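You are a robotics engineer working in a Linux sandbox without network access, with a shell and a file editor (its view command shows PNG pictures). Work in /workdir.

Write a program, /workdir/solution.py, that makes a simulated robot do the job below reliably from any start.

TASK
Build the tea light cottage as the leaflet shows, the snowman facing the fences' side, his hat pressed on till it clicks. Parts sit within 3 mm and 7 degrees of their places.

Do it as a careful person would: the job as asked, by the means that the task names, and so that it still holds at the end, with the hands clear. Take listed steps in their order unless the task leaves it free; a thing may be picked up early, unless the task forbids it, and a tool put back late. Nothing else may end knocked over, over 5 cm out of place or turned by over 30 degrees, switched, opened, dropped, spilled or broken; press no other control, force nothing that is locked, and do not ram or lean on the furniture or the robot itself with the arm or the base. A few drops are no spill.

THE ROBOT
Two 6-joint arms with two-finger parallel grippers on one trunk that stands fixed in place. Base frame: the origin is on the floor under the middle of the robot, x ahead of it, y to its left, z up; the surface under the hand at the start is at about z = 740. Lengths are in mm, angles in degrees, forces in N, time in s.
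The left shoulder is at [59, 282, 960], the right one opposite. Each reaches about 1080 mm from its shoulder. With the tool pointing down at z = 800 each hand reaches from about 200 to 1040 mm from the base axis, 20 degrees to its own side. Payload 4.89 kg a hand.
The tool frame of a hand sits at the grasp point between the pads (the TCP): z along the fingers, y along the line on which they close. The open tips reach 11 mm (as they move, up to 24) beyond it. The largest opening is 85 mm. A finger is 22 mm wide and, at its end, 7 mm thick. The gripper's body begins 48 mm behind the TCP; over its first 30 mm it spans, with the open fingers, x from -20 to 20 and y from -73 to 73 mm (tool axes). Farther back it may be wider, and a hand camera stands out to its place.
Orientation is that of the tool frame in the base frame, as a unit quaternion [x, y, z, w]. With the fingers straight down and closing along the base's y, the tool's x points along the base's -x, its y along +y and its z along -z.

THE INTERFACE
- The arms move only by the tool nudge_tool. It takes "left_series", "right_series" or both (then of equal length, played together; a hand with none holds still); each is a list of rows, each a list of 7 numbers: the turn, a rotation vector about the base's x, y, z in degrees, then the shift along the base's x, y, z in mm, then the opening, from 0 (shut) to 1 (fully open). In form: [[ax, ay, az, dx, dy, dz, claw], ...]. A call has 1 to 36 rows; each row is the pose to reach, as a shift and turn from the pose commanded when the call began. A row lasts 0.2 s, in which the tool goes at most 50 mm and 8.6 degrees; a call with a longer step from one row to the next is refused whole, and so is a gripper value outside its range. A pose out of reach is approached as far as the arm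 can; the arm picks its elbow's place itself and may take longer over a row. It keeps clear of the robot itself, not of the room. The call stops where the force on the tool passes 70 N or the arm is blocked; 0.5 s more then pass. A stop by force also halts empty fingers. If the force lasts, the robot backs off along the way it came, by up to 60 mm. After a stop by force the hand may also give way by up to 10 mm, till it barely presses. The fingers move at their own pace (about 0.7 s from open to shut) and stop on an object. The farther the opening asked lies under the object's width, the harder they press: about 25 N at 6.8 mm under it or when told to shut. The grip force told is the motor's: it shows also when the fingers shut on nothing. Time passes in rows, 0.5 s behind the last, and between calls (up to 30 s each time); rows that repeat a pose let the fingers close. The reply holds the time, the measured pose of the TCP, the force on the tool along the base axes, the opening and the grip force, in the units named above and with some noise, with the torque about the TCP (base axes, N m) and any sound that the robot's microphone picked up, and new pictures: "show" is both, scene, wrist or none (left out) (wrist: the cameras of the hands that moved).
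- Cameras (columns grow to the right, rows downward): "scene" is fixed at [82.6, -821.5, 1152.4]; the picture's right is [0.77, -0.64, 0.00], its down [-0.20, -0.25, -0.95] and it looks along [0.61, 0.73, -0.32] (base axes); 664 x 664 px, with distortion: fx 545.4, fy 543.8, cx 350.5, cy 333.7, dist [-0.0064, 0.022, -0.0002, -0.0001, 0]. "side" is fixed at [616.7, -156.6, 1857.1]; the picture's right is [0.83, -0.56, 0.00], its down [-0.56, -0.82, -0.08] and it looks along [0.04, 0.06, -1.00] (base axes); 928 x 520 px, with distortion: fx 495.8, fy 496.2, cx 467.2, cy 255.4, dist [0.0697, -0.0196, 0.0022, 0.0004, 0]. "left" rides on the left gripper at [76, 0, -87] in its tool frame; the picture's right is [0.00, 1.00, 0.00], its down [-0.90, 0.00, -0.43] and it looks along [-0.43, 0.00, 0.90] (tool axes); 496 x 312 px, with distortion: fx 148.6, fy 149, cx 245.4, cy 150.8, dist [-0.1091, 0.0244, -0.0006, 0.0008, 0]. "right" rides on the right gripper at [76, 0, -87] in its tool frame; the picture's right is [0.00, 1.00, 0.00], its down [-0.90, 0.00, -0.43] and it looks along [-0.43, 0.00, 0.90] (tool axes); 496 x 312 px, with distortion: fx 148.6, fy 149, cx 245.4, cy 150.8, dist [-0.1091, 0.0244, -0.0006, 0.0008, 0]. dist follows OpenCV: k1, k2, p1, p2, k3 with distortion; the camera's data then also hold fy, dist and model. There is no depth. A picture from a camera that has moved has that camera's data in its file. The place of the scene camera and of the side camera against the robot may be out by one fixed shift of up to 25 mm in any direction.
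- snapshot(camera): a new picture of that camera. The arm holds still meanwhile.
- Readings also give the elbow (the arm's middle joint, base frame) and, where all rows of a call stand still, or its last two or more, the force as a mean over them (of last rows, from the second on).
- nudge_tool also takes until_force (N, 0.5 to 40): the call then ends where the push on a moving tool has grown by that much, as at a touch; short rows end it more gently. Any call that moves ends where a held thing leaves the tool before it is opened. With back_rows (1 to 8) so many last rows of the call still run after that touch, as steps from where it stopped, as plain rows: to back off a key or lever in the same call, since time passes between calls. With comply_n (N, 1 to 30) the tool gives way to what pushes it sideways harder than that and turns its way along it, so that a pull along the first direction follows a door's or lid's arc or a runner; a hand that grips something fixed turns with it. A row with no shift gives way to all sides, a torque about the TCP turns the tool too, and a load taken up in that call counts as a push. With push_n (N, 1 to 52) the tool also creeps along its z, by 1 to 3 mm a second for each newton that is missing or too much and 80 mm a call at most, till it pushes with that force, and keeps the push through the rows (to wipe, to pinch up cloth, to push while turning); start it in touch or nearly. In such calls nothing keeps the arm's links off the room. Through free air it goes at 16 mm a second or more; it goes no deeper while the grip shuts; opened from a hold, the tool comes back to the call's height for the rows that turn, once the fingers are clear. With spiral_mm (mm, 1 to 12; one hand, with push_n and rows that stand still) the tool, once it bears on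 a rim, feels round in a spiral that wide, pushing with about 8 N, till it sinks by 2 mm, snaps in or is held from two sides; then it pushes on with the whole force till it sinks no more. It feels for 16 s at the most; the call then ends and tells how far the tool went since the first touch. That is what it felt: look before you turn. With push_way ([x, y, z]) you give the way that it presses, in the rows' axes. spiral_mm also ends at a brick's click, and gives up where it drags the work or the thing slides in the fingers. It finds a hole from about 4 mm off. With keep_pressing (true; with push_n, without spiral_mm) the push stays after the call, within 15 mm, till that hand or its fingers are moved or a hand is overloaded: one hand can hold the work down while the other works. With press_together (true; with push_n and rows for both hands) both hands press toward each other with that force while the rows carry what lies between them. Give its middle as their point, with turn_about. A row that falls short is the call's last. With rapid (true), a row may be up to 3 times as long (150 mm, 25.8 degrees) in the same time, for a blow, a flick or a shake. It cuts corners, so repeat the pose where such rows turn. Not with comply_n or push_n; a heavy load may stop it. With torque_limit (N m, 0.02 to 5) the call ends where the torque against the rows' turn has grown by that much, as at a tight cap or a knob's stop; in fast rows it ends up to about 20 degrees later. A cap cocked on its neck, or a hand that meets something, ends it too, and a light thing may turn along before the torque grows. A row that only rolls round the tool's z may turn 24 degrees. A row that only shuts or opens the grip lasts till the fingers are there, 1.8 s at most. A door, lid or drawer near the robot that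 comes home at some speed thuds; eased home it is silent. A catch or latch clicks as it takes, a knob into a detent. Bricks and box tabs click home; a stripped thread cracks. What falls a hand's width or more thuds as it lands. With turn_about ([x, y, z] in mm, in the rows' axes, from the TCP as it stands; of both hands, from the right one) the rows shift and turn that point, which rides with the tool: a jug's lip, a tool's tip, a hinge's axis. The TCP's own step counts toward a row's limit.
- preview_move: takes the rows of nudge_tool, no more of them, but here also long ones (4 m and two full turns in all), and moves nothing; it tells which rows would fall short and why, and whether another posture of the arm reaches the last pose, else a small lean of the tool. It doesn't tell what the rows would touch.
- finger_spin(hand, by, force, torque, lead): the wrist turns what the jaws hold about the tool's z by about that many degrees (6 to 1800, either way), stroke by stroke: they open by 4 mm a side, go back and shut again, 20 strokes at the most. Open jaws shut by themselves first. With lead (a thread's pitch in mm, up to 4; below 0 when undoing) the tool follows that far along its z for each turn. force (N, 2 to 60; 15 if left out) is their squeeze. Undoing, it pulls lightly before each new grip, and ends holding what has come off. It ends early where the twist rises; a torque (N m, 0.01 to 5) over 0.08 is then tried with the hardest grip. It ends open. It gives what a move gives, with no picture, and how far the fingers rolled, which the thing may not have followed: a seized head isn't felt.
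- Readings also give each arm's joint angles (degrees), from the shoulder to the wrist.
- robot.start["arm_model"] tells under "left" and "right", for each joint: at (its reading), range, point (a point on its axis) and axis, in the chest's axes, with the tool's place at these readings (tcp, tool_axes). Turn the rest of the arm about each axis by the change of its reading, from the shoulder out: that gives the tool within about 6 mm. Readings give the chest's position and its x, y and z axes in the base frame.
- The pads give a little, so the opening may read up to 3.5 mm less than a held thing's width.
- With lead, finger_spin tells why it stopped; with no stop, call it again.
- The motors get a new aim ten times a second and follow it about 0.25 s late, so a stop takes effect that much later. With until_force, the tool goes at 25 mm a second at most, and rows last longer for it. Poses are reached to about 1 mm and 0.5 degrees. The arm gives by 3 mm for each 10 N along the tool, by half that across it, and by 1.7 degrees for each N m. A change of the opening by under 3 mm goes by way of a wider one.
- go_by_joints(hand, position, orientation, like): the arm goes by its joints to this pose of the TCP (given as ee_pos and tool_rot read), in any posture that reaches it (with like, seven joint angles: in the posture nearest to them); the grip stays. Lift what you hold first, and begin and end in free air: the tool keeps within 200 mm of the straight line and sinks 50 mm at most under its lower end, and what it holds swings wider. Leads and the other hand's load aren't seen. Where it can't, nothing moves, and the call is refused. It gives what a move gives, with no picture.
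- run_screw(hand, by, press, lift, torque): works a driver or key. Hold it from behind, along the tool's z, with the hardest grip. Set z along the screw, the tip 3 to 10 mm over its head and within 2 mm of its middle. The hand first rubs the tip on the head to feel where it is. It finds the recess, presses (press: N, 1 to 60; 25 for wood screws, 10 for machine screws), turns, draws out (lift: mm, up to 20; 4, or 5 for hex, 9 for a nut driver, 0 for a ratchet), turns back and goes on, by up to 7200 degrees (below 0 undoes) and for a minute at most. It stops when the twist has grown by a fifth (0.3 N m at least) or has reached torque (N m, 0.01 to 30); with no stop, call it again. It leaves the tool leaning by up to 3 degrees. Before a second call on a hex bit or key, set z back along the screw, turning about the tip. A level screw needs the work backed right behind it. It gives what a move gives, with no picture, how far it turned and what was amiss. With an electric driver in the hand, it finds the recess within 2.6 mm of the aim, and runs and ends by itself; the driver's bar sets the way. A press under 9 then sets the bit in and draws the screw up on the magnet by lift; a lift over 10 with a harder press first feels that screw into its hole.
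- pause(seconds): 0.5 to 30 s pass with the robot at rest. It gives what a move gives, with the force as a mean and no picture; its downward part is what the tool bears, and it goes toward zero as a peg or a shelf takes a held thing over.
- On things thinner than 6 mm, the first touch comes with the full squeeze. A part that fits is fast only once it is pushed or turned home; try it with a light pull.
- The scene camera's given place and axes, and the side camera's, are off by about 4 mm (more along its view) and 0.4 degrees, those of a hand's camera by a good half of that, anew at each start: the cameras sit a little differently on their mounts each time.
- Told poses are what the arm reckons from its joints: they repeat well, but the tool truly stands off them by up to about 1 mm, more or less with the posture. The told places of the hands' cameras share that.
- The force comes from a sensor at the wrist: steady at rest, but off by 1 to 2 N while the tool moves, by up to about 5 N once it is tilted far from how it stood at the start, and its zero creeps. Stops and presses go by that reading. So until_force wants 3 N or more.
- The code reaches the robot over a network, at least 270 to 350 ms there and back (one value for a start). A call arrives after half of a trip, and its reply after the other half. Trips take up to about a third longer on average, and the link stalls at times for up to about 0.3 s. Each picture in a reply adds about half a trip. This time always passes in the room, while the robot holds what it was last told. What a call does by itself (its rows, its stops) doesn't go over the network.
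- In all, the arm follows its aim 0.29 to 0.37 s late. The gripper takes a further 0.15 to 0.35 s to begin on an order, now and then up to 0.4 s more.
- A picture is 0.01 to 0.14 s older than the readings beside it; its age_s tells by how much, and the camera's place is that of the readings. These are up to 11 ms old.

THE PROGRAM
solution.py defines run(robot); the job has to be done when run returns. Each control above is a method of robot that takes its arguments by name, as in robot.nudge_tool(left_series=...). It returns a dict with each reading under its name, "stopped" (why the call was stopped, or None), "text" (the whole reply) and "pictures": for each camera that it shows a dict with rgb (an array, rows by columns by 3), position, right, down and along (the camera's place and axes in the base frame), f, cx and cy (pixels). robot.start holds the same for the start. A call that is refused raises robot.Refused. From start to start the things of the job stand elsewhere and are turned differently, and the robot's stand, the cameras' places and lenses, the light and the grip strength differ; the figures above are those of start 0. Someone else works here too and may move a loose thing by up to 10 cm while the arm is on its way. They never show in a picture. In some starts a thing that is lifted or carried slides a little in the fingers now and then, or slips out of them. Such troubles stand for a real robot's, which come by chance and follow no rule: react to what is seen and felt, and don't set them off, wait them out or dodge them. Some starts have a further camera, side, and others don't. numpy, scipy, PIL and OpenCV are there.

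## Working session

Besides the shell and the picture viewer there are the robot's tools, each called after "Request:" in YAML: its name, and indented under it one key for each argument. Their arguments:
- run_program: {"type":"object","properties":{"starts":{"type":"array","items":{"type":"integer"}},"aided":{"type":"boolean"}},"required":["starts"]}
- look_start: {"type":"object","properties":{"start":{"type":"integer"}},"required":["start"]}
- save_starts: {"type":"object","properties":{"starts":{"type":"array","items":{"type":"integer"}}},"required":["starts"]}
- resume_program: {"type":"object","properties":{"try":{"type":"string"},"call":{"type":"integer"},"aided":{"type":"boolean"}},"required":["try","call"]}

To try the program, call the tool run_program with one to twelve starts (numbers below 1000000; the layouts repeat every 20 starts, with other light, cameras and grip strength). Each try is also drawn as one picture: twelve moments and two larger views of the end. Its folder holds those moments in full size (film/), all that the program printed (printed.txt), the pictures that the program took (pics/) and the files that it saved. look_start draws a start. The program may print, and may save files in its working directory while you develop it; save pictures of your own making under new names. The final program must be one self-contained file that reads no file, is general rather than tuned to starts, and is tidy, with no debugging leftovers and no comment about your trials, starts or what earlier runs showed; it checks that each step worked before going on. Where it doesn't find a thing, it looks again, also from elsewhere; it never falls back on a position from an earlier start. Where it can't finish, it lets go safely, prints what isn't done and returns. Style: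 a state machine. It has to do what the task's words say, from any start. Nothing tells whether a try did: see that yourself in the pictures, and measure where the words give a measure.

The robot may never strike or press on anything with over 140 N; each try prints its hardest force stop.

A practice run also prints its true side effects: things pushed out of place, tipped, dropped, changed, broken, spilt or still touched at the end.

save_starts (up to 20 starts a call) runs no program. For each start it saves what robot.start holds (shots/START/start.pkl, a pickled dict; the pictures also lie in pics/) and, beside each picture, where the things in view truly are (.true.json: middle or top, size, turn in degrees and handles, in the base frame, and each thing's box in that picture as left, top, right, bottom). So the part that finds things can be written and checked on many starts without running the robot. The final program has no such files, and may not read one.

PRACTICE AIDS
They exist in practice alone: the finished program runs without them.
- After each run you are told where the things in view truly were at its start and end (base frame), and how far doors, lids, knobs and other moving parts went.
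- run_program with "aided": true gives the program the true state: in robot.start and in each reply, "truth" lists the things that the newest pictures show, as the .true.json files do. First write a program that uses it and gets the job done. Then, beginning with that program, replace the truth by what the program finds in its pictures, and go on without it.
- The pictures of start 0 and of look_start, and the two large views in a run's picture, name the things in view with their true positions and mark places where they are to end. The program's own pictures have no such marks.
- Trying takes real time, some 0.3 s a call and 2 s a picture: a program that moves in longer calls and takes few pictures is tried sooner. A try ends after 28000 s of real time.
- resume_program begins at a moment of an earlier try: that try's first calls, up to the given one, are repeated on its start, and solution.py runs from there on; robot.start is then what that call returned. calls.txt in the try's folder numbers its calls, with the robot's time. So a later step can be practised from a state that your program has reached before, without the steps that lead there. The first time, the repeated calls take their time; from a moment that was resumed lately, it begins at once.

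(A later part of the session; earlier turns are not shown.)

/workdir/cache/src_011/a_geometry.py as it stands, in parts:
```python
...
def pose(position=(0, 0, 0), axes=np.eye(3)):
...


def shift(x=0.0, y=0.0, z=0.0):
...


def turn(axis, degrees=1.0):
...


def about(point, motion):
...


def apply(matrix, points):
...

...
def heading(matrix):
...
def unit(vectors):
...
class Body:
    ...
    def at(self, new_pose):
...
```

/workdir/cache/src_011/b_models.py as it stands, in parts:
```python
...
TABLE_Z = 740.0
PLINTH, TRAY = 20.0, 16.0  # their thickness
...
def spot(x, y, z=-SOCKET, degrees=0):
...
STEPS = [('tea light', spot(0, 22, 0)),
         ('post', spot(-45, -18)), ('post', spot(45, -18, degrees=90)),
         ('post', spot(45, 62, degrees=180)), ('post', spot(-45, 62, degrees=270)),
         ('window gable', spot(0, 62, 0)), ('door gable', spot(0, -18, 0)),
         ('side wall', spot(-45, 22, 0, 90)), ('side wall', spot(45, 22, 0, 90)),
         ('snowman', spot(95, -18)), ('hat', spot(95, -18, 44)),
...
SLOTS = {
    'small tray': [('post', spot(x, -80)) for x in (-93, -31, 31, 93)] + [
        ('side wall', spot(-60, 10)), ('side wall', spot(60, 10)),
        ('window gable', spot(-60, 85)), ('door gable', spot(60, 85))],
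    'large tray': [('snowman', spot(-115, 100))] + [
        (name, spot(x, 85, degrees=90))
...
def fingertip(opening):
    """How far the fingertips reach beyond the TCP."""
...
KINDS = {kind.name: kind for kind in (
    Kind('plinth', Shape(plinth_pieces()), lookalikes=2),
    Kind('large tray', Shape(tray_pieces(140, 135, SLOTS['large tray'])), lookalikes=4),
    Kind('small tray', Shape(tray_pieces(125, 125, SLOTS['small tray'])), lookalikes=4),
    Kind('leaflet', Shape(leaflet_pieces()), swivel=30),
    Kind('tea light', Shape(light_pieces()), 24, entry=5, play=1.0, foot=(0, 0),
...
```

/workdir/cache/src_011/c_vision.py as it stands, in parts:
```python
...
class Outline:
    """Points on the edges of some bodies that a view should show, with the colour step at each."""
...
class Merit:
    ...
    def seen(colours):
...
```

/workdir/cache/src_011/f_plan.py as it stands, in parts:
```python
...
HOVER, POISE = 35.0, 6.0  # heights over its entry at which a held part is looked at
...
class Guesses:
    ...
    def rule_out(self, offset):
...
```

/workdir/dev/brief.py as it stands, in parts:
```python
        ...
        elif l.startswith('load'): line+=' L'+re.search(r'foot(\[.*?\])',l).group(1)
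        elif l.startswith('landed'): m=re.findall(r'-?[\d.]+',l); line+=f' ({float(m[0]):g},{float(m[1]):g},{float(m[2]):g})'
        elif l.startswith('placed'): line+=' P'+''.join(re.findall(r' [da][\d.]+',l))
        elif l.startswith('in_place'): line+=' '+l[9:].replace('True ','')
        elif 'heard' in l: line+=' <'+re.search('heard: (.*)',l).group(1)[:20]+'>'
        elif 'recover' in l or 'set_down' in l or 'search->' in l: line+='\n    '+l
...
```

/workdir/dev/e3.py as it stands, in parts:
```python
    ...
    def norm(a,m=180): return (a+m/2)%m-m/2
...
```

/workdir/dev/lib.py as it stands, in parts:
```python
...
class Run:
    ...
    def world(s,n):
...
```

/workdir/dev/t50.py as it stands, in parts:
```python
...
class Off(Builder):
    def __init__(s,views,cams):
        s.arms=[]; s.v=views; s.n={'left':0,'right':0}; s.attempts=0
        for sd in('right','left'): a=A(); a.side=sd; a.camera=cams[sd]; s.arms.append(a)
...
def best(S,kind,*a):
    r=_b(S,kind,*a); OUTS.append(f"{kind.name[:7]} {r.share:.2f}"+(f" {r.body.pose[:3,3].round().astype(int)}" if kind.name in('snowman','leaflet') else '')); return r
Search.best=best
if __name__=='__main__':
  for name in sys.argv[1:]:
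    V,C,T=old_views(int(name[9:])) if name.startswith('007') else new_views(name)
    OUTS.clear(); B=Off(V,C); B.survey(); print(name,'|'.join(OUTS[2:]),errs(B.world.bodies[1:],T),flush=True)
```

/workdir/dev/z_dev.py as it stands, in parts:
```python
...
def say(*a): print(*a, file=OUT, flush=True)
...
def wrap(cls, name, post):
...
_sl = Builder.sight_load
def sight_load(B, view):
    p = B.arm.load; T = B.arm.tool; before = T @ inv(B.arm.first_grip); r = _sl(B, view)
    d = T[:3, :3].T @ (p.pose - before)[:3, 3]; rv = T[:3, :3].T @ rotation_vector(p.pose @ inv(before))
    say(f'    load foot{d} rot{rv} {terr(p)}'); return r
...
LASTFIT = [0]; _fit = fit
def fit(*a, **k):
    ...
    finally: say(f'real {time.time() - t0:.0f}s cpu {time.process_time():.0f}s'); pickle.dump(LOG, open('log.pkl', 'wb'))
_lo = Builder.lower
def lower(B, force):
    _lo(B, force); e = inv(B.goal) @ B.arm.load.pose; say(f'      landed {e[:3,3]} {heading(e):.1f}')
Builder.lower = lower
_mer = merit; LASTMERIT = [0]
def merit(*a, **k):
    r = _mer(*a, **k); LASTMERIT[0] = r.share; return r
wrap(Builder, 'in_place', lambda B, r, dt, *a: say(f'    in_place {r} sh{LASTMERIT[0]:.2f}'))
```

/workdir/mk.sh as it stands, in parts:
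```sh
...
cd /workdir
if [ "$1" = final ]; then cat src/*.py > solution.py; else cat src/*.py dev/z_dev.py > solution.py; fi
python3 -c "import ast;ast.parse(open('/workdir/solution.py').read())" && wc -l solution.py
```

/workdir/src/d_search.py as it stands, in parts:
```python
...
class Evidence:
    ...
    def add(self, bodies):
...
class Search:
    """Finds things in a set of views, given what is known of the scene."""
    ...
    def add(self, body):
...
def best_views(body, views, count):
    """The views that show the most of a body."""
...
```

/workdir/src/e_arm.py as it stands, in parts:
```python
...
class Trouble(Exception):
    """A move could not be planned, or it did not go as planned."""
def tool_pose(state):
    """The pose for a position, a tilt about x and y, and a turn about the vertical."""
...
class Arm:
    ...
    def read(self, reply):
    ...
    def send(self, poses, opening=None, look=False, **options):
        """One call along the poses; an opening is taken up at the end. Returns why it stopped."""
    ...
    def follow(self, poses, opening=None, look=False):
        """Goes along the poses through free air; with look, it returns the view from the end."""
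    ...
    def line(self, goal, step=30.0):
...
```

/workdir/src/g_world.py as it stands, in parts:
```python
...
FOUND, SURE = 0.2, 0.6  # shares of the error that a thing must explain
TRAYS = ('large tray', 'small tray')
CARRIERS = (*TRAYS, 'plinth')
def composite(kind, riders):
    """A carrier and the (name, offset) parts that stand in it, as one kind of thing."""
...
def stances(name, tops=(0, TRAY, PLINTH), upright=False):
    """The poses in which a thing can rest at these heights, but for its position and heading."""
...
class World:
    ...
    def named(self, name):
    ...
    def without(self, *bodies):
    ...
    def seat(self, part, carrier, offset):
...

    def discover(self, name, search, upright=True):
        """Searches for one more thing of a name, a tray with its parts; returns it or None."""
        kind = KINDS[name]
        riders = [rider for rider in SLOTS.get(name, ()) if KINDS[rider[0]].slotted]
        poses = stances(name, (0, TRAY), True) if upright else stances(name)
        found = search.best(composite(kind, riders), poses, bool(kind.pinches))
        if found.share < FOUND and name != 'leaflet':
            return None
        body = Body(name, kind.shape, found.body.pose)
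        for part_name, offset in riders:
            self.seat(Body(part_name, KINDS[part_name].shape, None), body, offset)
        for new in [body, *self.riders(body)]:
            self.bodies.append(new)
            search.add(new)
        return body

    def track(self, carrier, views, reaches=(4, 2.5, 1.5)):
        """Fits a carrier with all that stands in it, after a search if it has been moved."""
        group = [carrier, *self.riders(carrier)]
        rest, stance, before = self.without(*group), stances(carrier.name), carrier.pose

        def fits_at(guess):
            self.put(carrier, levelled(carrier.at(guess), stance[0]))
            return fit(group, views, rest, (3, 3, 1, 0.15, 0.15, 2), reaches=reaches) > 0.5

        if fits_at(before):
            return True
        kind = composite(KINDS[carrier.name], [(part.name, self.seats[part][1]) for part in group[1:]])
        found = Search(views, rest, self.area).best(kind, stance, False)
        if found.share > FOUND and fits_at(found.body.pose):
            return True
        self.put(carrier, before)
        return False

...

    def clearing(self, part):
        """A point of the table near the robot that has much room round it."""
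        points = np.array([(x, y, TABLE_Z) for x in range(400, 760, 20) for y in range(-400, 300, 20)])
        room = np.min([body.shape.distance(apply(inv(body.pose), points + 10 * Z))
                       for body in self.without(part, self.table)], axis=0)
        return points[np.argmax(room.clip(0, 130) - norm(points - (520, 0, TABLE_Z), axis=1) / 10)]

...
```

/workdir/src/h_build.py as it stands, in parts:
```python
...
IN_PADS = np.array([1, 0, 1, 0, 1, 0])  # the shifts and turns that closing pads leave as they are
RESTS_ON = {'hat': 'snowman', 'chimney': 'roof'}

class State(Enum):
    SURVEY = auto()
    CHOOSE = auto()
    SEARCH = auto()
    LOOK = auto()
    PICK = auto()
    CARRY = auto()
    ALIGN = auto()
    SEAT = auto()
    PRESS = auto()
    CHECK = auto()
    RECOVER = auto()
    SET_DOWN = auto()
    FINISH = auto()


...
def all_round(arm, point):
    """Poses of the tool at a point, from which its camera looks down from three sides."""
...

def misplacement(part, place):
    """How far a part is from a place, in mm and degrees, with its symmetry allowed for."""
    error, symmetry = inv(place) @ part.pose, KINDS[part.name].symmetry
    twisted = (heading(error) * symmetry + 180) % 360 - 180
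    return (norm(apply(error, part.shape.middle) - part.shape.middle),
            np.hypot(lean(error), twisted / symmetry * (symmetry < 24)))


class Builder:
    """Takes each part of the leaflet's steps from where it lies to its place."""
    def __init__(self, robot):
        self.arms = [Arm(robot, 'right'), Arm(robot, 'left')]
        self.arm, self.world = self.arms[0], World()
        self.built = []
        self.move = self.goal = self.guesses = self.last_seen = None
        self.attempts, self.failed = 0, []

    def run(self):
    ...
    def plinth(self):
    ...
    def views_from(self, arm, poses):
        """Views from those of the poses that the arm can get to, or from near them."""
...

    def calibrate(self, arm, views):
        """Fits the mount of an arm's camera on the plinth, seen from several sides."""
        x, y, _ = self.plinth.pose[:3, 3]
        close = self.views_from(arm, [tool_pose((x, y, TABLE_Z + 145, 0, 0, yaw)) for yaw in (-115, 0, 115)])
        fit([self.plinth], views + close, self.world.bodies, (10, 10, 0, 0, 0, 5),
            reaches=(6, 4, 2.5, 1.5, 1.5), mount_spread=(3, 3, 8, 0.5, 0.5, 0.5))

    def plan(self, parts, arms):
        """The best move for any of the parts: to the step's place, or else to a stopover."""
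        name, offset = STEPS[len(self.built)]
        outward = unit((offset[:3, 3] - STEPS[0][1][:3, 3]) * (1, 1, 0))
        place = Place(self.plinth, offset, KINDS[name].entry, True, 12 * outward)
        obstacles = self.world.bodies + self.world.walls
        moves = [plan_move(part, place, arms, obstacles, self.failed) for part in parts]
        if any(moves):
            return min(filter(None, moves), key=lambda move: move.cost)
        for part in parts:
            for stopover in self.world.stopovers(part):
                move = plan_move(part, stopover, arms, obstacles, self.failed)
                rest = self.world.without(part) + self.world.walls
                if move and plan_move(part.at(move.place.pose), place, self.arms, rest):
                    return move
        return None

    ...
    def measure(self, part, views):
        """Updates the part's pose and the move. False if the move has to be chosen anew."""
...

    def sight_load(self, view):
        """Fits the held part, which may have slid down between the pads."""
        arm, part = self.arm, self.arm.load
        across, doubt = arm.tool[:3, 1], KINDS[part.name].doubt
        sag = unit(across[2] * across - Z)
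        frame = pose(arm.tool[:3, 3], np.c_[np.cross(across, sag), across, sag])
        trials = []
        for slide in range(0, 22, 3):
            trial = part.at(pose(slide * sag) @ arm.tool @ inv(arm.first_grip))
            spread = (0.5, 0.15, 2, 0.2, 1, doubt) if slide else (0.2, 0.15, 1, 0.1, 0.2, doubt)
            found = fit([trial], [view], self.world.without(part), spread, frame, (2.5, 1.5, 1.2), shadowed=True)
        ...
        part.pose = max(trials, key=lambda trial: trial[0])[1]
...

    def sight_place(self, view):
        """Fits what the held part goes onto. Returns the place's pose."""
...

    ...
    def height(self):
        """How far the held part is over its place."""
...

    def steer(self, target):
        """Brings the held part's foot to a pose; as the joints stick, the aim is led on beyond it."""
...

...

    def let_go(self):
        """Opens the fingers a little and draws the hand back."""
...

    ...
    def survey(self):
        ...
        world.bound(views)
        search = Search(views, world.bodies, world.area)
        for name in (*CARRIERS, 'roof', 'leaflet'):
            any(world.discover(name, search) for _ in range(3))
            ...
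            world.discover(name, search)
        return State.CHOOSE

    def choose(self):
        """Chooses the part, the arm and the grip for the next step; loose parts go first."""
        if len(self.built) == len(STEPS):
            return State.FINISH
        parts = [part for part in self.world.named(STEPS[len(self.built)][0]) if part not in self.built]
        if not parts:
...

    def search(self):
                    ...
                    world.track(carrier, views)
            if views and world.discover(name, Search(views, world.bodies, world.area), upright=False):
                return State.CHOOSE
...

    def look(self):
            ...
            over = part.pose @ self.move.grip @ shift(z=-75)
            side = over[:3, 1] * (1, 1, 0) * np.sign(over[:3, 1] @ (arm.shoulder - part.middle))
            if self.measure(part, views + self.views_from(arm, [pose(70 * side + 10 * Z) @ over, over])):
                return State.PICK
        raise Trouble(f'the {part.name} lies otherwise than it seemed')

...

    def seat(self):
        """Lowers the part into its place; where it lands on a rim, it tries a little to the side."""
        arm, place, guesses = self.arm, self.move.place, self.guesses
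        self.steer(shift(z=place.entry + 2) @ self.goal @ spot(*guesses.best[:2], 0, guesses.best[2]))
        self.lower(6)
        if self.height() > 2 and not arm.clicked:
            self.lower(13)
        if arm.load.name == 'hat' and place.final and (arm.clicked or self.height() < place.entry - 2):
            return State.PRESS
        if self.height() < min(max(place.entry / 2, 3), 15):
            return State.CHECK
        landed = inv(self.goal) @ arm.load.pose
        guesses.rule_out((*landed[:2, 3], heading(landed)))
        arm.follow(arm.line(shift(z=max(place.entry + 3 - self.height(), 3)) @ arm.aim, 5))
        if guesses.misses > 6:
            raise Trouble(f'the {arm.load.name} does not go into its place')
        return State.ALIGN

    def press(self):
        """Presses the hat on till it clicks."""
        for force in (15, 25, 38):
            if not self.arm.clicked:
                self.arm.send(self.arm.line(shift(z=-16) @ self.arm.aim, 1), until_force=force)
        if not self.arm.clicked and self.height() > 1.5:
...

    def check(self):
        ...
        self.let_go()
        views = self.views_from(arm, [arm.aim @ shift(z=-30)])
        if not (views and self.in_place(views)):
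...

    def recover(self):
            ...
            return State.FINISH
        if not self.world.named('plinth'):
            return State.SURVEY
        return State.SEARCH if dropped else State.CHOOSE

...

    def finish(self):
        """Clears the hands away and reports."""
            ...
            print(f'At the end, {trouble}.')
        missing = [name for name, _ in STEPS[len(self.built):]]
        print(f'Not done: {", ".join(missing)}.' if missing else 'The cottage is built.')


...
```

```bash
cd /workdir && python3 - <<'E'
def sub(p,a,b):
    s=open(p).read(); assert s.count(a)==1,(p,a,s.count(a)); open(p,'w').write(s.replace(a,b))
def between(p,a,b,new):
    s=open(p).read(); i=s.index(a); j=s.index(b,i); open(p,'w').write(s[:i]+new+s[j:])
H='src/h_build.py'
sub(H,"RESTS_ON = {","HOLDING_TORQUE = 130  # N mm; with more, a part may turn between the pads\nRESTS_ON = {")
sub(H,"    SET_DOWN = auto()\n","    SET_DOWN = auto()\n    INSPECT = auto()\n")
between(H,"    def calibrate(","    def plan(",'''    def calibrate(self, arm, views):
        """Fits the mount of an arm's camera on the plinth, seen from several sides."""
        x, y, _ = self.plinth.pose[:3, 3]
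        close = self.views_from(arm, [tool_pose((x, y, TABLE_Z + 145, 0, 0, yaw)) for yaw in (-115, 0, 115)])
        found = fit([self.plinth], views + close, self.world.bodies, (10, 10, 0, 0, 0, 5),
                    reaches=(6, 4, 2.5, 1.5, 1.5), mount_spread=(3, 3, 8, 0.5, 0.5, 0.5))
        return found > 0.45

''')
between(H,"    def sight_load(","    def sight_place(",'''    def sight_load(self, view, jolted=False):
        """Fits the held part, which may have slid down between the pads, or turned if it was jolted."""
        arm, part = self.arm, self.arm.load
        across, pads = arm.tool[:3, 1], apply(arm.tool, (fingertip(arm.width) - 10) * Z)
        sag = unit(across[2] * across - Z)
        frame = pose(pads, np.c_[np.cross(across, sag), across, sag])
        gripped, rest = (part.pose if jolted else arm.tool @ inv(arm.first_grip)), self.world.without(part)
        spread = (0.2, 0.15, 0.5 if jolted else 2, 0.1, 2 if jolted else 0.2, KINDS[part.name].doubt)
        trials = []
        for k in range(8):
            trial = part.at((about(pads, turn(across, 4 * k - 16)) if jolted else pose(3 * k * sag)) @ gripped)
            found = fit([trial], [view], rest, spread, frame, (2.5, 1.5, 1.2), shadowed=True)
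            moved = norm((trial.pose - gripped)[:3, 3])
            trials.append((found - 0.03 * (moved > 2) - 0.007 * moved, trial.pose))
        part.pose = max(trials, key=lambda trial: trial[0])[1]
        arm.grip = inv(part.pose) @ arm.tool
        if jolted:
            arm.first_grip = arm.grip

''')
between(H,"    def steer(","    def let_go(",'''    def lower(self, height, force, step):
        """Lowers the held part to a height over its place. True if it met that force on the way."""
        poses = self.arm.line(shift(z=min(height - self.height(), 0)) @ self.arm.aim, step)
        return any(self.arm.send(poses[k:k + 36], until_force=force) for k in range(0, len(poses), 36))

    def enter(self):
        """Eases the part through its entry. A wide one is hardly pushed, lest it turn in the pads."""
        arm, entry, lever = self.arm, self.move.place.entry, max(KINDS[self.arm.load.name].foot)
        hanging = arm.force[2]
        for force in (3, 5, 8, 13):
            guided = self.height() < entry - 2 and force <= 8
            if force * lever > HOLDING_TORQUE and not guided:
                break
            if not self.lower(entry - 6, force, 0.35):
                return lever < 30 or arm.force[2] - hanging < 2
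            if arm.clicked or self.height() < 2:
                return True
        return False

    def sink(self):
        """Lowers the entered part till it bears; if it sticks before its place, it is pushed."""
        if not (self.lower(9, 6, 4.5) or self.lower(-14, 6, 1.5)):
            raise Trouble(f'nothing carries the {self.arm.load.name}')
        if self.height() > 2:
            self.lower(-14, 13, 1.5)

''')
between(H,"        search = Search(views, world.bodies, world.area)\n        for name in (*CARRIERS","        return State.CHOOSE\n\n    def choose",'''        world.discover((*CARRIERS, 'leaflet', 'roof'), views)
        if not all(self.calibrate(arm, seen[arm]) for arm in reversed(self.arms)):
            raise Trouble('the plinth is not to be seen')
        for tray in sum(map(world.named, TRAYS), []):
            world.track(tray, best_views(tray, views, 4))
        world.bodies = world.without(*world.named('leaflet'), *world.named('roof'))
        world.discover(('leaflet', 'roof', 'chimney', 'hat', 'tea light', 'snowman'), views)
        self.surveyed = True
''')
sub(H,"        self.attempts, self.failed = 0, []\n","        self.attempts, self.failed, self.surveyed = 0, [], False\n")
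sub(H,"        if not self.world.named('plinth'):\n            return State.SURVEY","        if not self.surveyed:\n            return State.SURVEY")
sub(H,"            if views and world.discover(name, Search(views, world.bodies, world.area), upright=False):","            if views and world.discover([name], views, upright=False):")
sub(H,"""        if len(self.built) == len(STEPS):
            return State.FINISH
""","""        if len(self.built) == len(STEPS):
            return State.INSPECT
""")
sub(H,"""            side = over[:3, 1] * (1, 1, 0) * np.sign(over[:3, 1] @ (arm.shoulder - part.middle))
            if self.measure(part, views + self.views_from(arm, [pose(70 * side + 10 * Z) @ over, over])):
""","""            if self.measure(part, views + self.views_from(arm, [beside(arm, over), over])):
""")
sub(H,"def misplacement(",'''def beside(arm, tool):
    """The pose, shifted along the fingers' line, so that the camera sees the faces that they grip."""
    across = tool[:3, 1] * (1, 1, 0)
    return pose(70 * across * np.sign(across @ (arm.shoulder - tool[:3, 3])) + 10 * Z) @ tool


def misplacement(''')
sub(H,"views = self.views_from(arm, [arm.aim @ shift(z=-30)])","views = self.views_from(arm, [beside(arm, arm.aim @ shift(z=-20))])")
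between(H,"    def seat(self)","    def press(",'''    def seat(self):
        """Lowers the part into its place; where it lands on a rim, it tries a little to the side."""
        arm, place, guesses = self.arm, self.move.place, self.guesses
        start = shift(z=place.entry + POISE - 1) @ self.goal @ spot(*guesses.best[:2], 0, guesses.best[2])
        arm.follow(arm.line(start @ arm.grip, 3))
        home = np.clip(place.entry / 2, 3, 15)
        if self.enter() or self.height() < home:
            self.sink()
        if arm.load.name == 'hat' and place.final and (arm.clicked or self.height() < place.entry - 2):
            return State.PRESS
        if self.height() < home:
            return State.CHECK
        landed = inv(self.goal) @ arm.load.pose
        guesses.rule_out((*landed[:2, 3], heading(landed)))
        rise = shift(z=max(place.entry + POISE - self.height(), POISE))
        view = arm.follow(arm.line(rise @ arm.aim, 5), look=True)
        if landed[2, 3] < place.entry - 2:
            self.sight_load(view, jolted=True)
        if guesses.misses > 6:
            raise Trouble(f'the {arm.load.name} does not go into its place')
        return State.ALIGN

''')
sub(H,"    def finish(self):",'''    def inspect(self):
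        """Looks round the cottage; a part that shows clearly, but not in its place, isn't done."""
        point = self.plinth.middle + 270 * Z
        arm = min(self.arms, key=lambda arm: norm(arm.shoulder - point))
        views = self.views_from(arm, all_round(arm, point))
        if views and self.world.track(self.plinth, views):
            self.astray = [part.name for part in self.built if self.world.missing(part, views)]
        return State.FINISH

    def finish(self):''')
sub(H,"        self.built = []\n","        self.built, self.astray = [], []\n")
sub(H,"missing = [name for name, _ in STEPS[len(self.built):]]","missing = self.astray + [name for name, _ in STEPS[len(self.built):]]")
G='src/g_world.py'
between(G,"    def discover(","    def track(",'''    def discover(self, names, views, upright=True):
        """Searches for one more thing of each name, a tray with its parts. True if it found any."""
        search, count = Search(views, self.bodies, self.area), len(self.bodies)
        for name in names:
            kind, found = KINDS[name], None
            riders = [rider for rider in SLOTS.get(name, ()) if KINDS[rider[0]].slotted]
            poses = stances(name, (0, TRAY), True) if upright else stances(name)
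            for _ in range(3):
                if found is None or found.share < 1.5 * FOUND:
                    other = search.best(composite(kind, riders), poses, bool(kind.pinches))
                    found = other if found is None or other.share > found.share else found
            if found.share > FOUND or name in ('plinth', 'leaflet'):
                body = Body(name, kind.shape, found.body.pose)
                for part_name, offset in riders:
                    self.seat(Body(part_name, KINDS[part_name].shape, None), body, offset)
                for new in [body, *self.riders(body)]:
                    self.bodies.append(new)
                    search.add(new)
        return len(self.bodies) > count

''')
sub(G,"    def clearing(",'''    def missing(self, part, views):
        """Whether the views should show much of the part's outline, and do not."""
        rest = self.without(part)
        shown = sum(Outline([part], view, rest).share.sum() for view in views)
        return shown > 60 and fit([part.at(part.pose)], views, rest, np.ones(6), reaches=(2.5, 1.5)) < 0.3

    def clearing(''')
D='dev/z_dev.py'
between(D,"_lo = Builder.lower","_mer = merit",'''_lo = Builder.lower
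def lower(B, h, force, step):
    r = _lo(B, h, force, step); e = inv(B.goal) @ B.arm.load.pose
    if r: say(f'      landed {e[:3,3]} {heading(e):.1f} f{force}')
    return r
Builder.lower = lower
wrap(World, 'missing', lambda W, r, dt, *a: say(f'    inspect {a[0].name} {r} q{LASTFIT[0]:.2f}'))
wrap(Builder, 'calibrate', lambda B, r, dt, *a: say(f'    calib {r} q{LASTFIT[0]:.2f}'))
''')
sub(D,"def sight_load(B, view):","def sight_load(B, view, jolted=False):")
sub(D,"r = _sl(B, view)","r = _sl(B, view, jolted)")
sub('dev/brief.py',"line+=f' ({float(m[0]):g},{float(m[1]):g},{float(m[2]):g})'","line+=f' ({float(m[0]):g},{float(m[1]):g},{float(m[2]):g}|{m[-1]})'")
sub('dev/brief.py',"        elif 'heard' in l","        elif l.startswith('inspect') and 'True' in l: line+=' '+l\n        elif 'heard' in l")
sub('dev/t50.py',"s.attempts=0","s.attempts=0; s.surveyed=False")
sub('dev/t50.py',"Search.best=best","Search.best=best\n_f=fit\ndef fit2(*a,**k):\n    q=_f(*a,**k)\n    if k.get('mount_spread'): OUTS.append(f'CAL{q:.2f}')\n    return q\nimport lib; lib.fit=fit2")
E
./mk.sh; cd dev; export OMP_NUM_THREADS=1 OPENBLAS_NUM_THREADS=1
python3 t50.py 007_start{19,14,0} 010_start{7,8} > /tmp/a.txt 2>&1 & python3 t50.py 007_start{9,3} 010_start{0,1,4} > /tmp/b.txt 2>&1; wait; cat /tmp/a.txt /tmp/b.txt
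```

```text
2018 solution.py
007_start19 plinth 0.06|plinth 0.06|plinth 0.06|leaflet 0.02 [ 825 -385  740]|leaflet 0.03 [ 820 -380  740]|leaflet 0.01 [ 833 -355  740]|roof 0.42|CAL0.83|CAL0.80|leaflet -0.03 [ 835 -362  740]|leaflet -0.03 [ 835 -359  740]|leaflet -0.03 [ 827 -354  740]|roof -0.04|roof 0.03|roof 0.02|chimney 0.42|hat 0.89|tea lig 0.57|snowman 0.50 [ 511 -322  740] ['ham roof MISSING', 'chimney [-5.5  1.2  3.6] yaw-4 lean0/85']
007_start14 plinth 0.29|plinth 0.29|plinth 0.29|leaflet 0.11 [779   8 740]|leaflet 0.11 [779   8 740]|leaflet 0.11 [779   8 740]|roof 0.70|CAL0.64|CAL0.81|leaflet 0.16 [778   7 740]|leaflet 0.16 [778   7 740]|leaflet 0.16 [778   7 740]|roof 0.70|chimney 0.91|hat 0.74|tea lig 0.57|snowman 0.44 [ 740 -167  740] []
007_start0 plinth 0.51|leaflet -0.11 [ 822 -328  740]|leaflet -0.09 [ 806 -325  740]|leaflet -0.04 [ 810 -329  740]|roof 0.01|roof 0.06|roof 0.06|CAL0.82|CAL0.86|leaflet -0.12 [ 803 -323  740]|leaflet -0.19 [ 805 -324  740]|leaflet 0.23 [872 -88 740]|roof 0.71|chimney 0.84|hat 0.87|tea lig 0.59|snowman 0.47 [ 524 -272  740] []
010_start7 plinth 0.60|leaflet 0.05 [778 -44 740]|leaflet 0.09 [784 -39 740]|leaflet 0.05 [778 -44 740]|roof 0.54|CAL0.84|CAL0.81|leaflet 0.20 [784 -44 740]|leaflet 0.20 [784 -44 740]|leaflet 0.19 [784 -44 740]|roof 0.44|chimney 0.90|hat 0.91|tea lig 0.56|snowman 0.59 [ 379 -160  740] ['roof [11.6 -3.6 -6.1] yaw-4 lean11/7']
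010_start8 plinth 0.61|leaflet 0.14 [821  -6 740]|leaflet 0.14 [821  -6 740]|leaflet 0.14 [821  -6 740]|roof 0.73|CAL0.80|CAL0.78|leaflet 0.22 [824  -4 740]|leaflet 0.22 [824  -4 740]|leaflet 0.22 [824  -4 740]|roof 0.73|chimney 0.91|hat 0.89|tea lig 0.49|snowman 0.34 [ 437 -443  740] []
007_start9 plinth 0.22|plinth 0.22|plinth 0.22|leaflet 0.14 [780 -36 740]|leaflet 0.14 [780 -36 740]|leaflet 0.14 [780 -36 740]|roof 0.65|CAL0.86|CAL0.85|leaflet 0.23 [776 -35 740]|leaflet 0.23 [776 -35 740]|leaflet 0.23 [776 -35 740]|roof 0.65|chimney 0.86|hat 0.88|tea lig 0.58|snowman 0.71 [ 320 -251  741] []
007_start3 plinth 0.74|leaflet 0.03 [ 876 -109  740]|leaflet 0.03 [ 875 -109  740]|leaflet 0.00 [ 862 -109  740]|roof 0.04|roof 0.04|roof 0.09|CAL0.84|CAL0.85|leaflet 0.20 [ 919 -136  740]|leaflet -0.04 [851 -95 740]|leaflet 0.04 [ 883 -114  740]|roof 0.02|roof 0.05|roof 0.02|chimney 0.84|hat -0.01|hat -0.02|hat 0.00|tea lig 0.84|snowman 0.45 [ 771 -424  740] ['ham roof MISSING']
010_start0 plinth 0.46|leaflet -0.16 [ 792 -318  740]|leaflet -0.15 [ 796 -319  740]|leaflet -0.16 [ 793 -318  740]|roof -0.06|roof -0.07|roof -0.07|CAL0.83|CAL0.86|leaflet -0.17 [ 784 -318  740]|leaflet -0.18 [ 785 -319  740]|leaflet -0.18 [ 787 -319  740]|roof -0.07|roof -0.07|roof -0.01|chimney 0.85|hat 0.88|tea lig 0.60|snowman 0.50 [ 702 -412  756] ['ham roof MISSING']
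010_start1 plinth 0.63|leaflet 0.24 [868   1 740]|leaflet 0.24 [868   1 740]|leaflet 0.24 [868   1 740]|roof 0.56|CAL0.79|CAL0.81|leaflet 0.24 [868   0 740]|leaflet 0.24 [868   0 740]|leaflet 0.24 [868   0 740]|roof 0.56|chimney 0.80|hat 0.84|tea lig 0.81|snowman 0.76 [586 -49 740] []
010_start4 plinth 0.66|leaflet 0.21 [776 -29 740]|leaflet 0.21 [776 -29 740]|leaflet 0.21 [776 -29 740]|roof 0.60|CAL0.86|CAL0.82|leaflet 0.24 [775 -26 740]|leaflet 0.24 [775 -26 740]|leaflet 0.24 [775 -26 740]|roof 0.60|chimney 0.85|hat 0.91|tea lig 0.68|snowman 0.67 [390 -90 740] []
```

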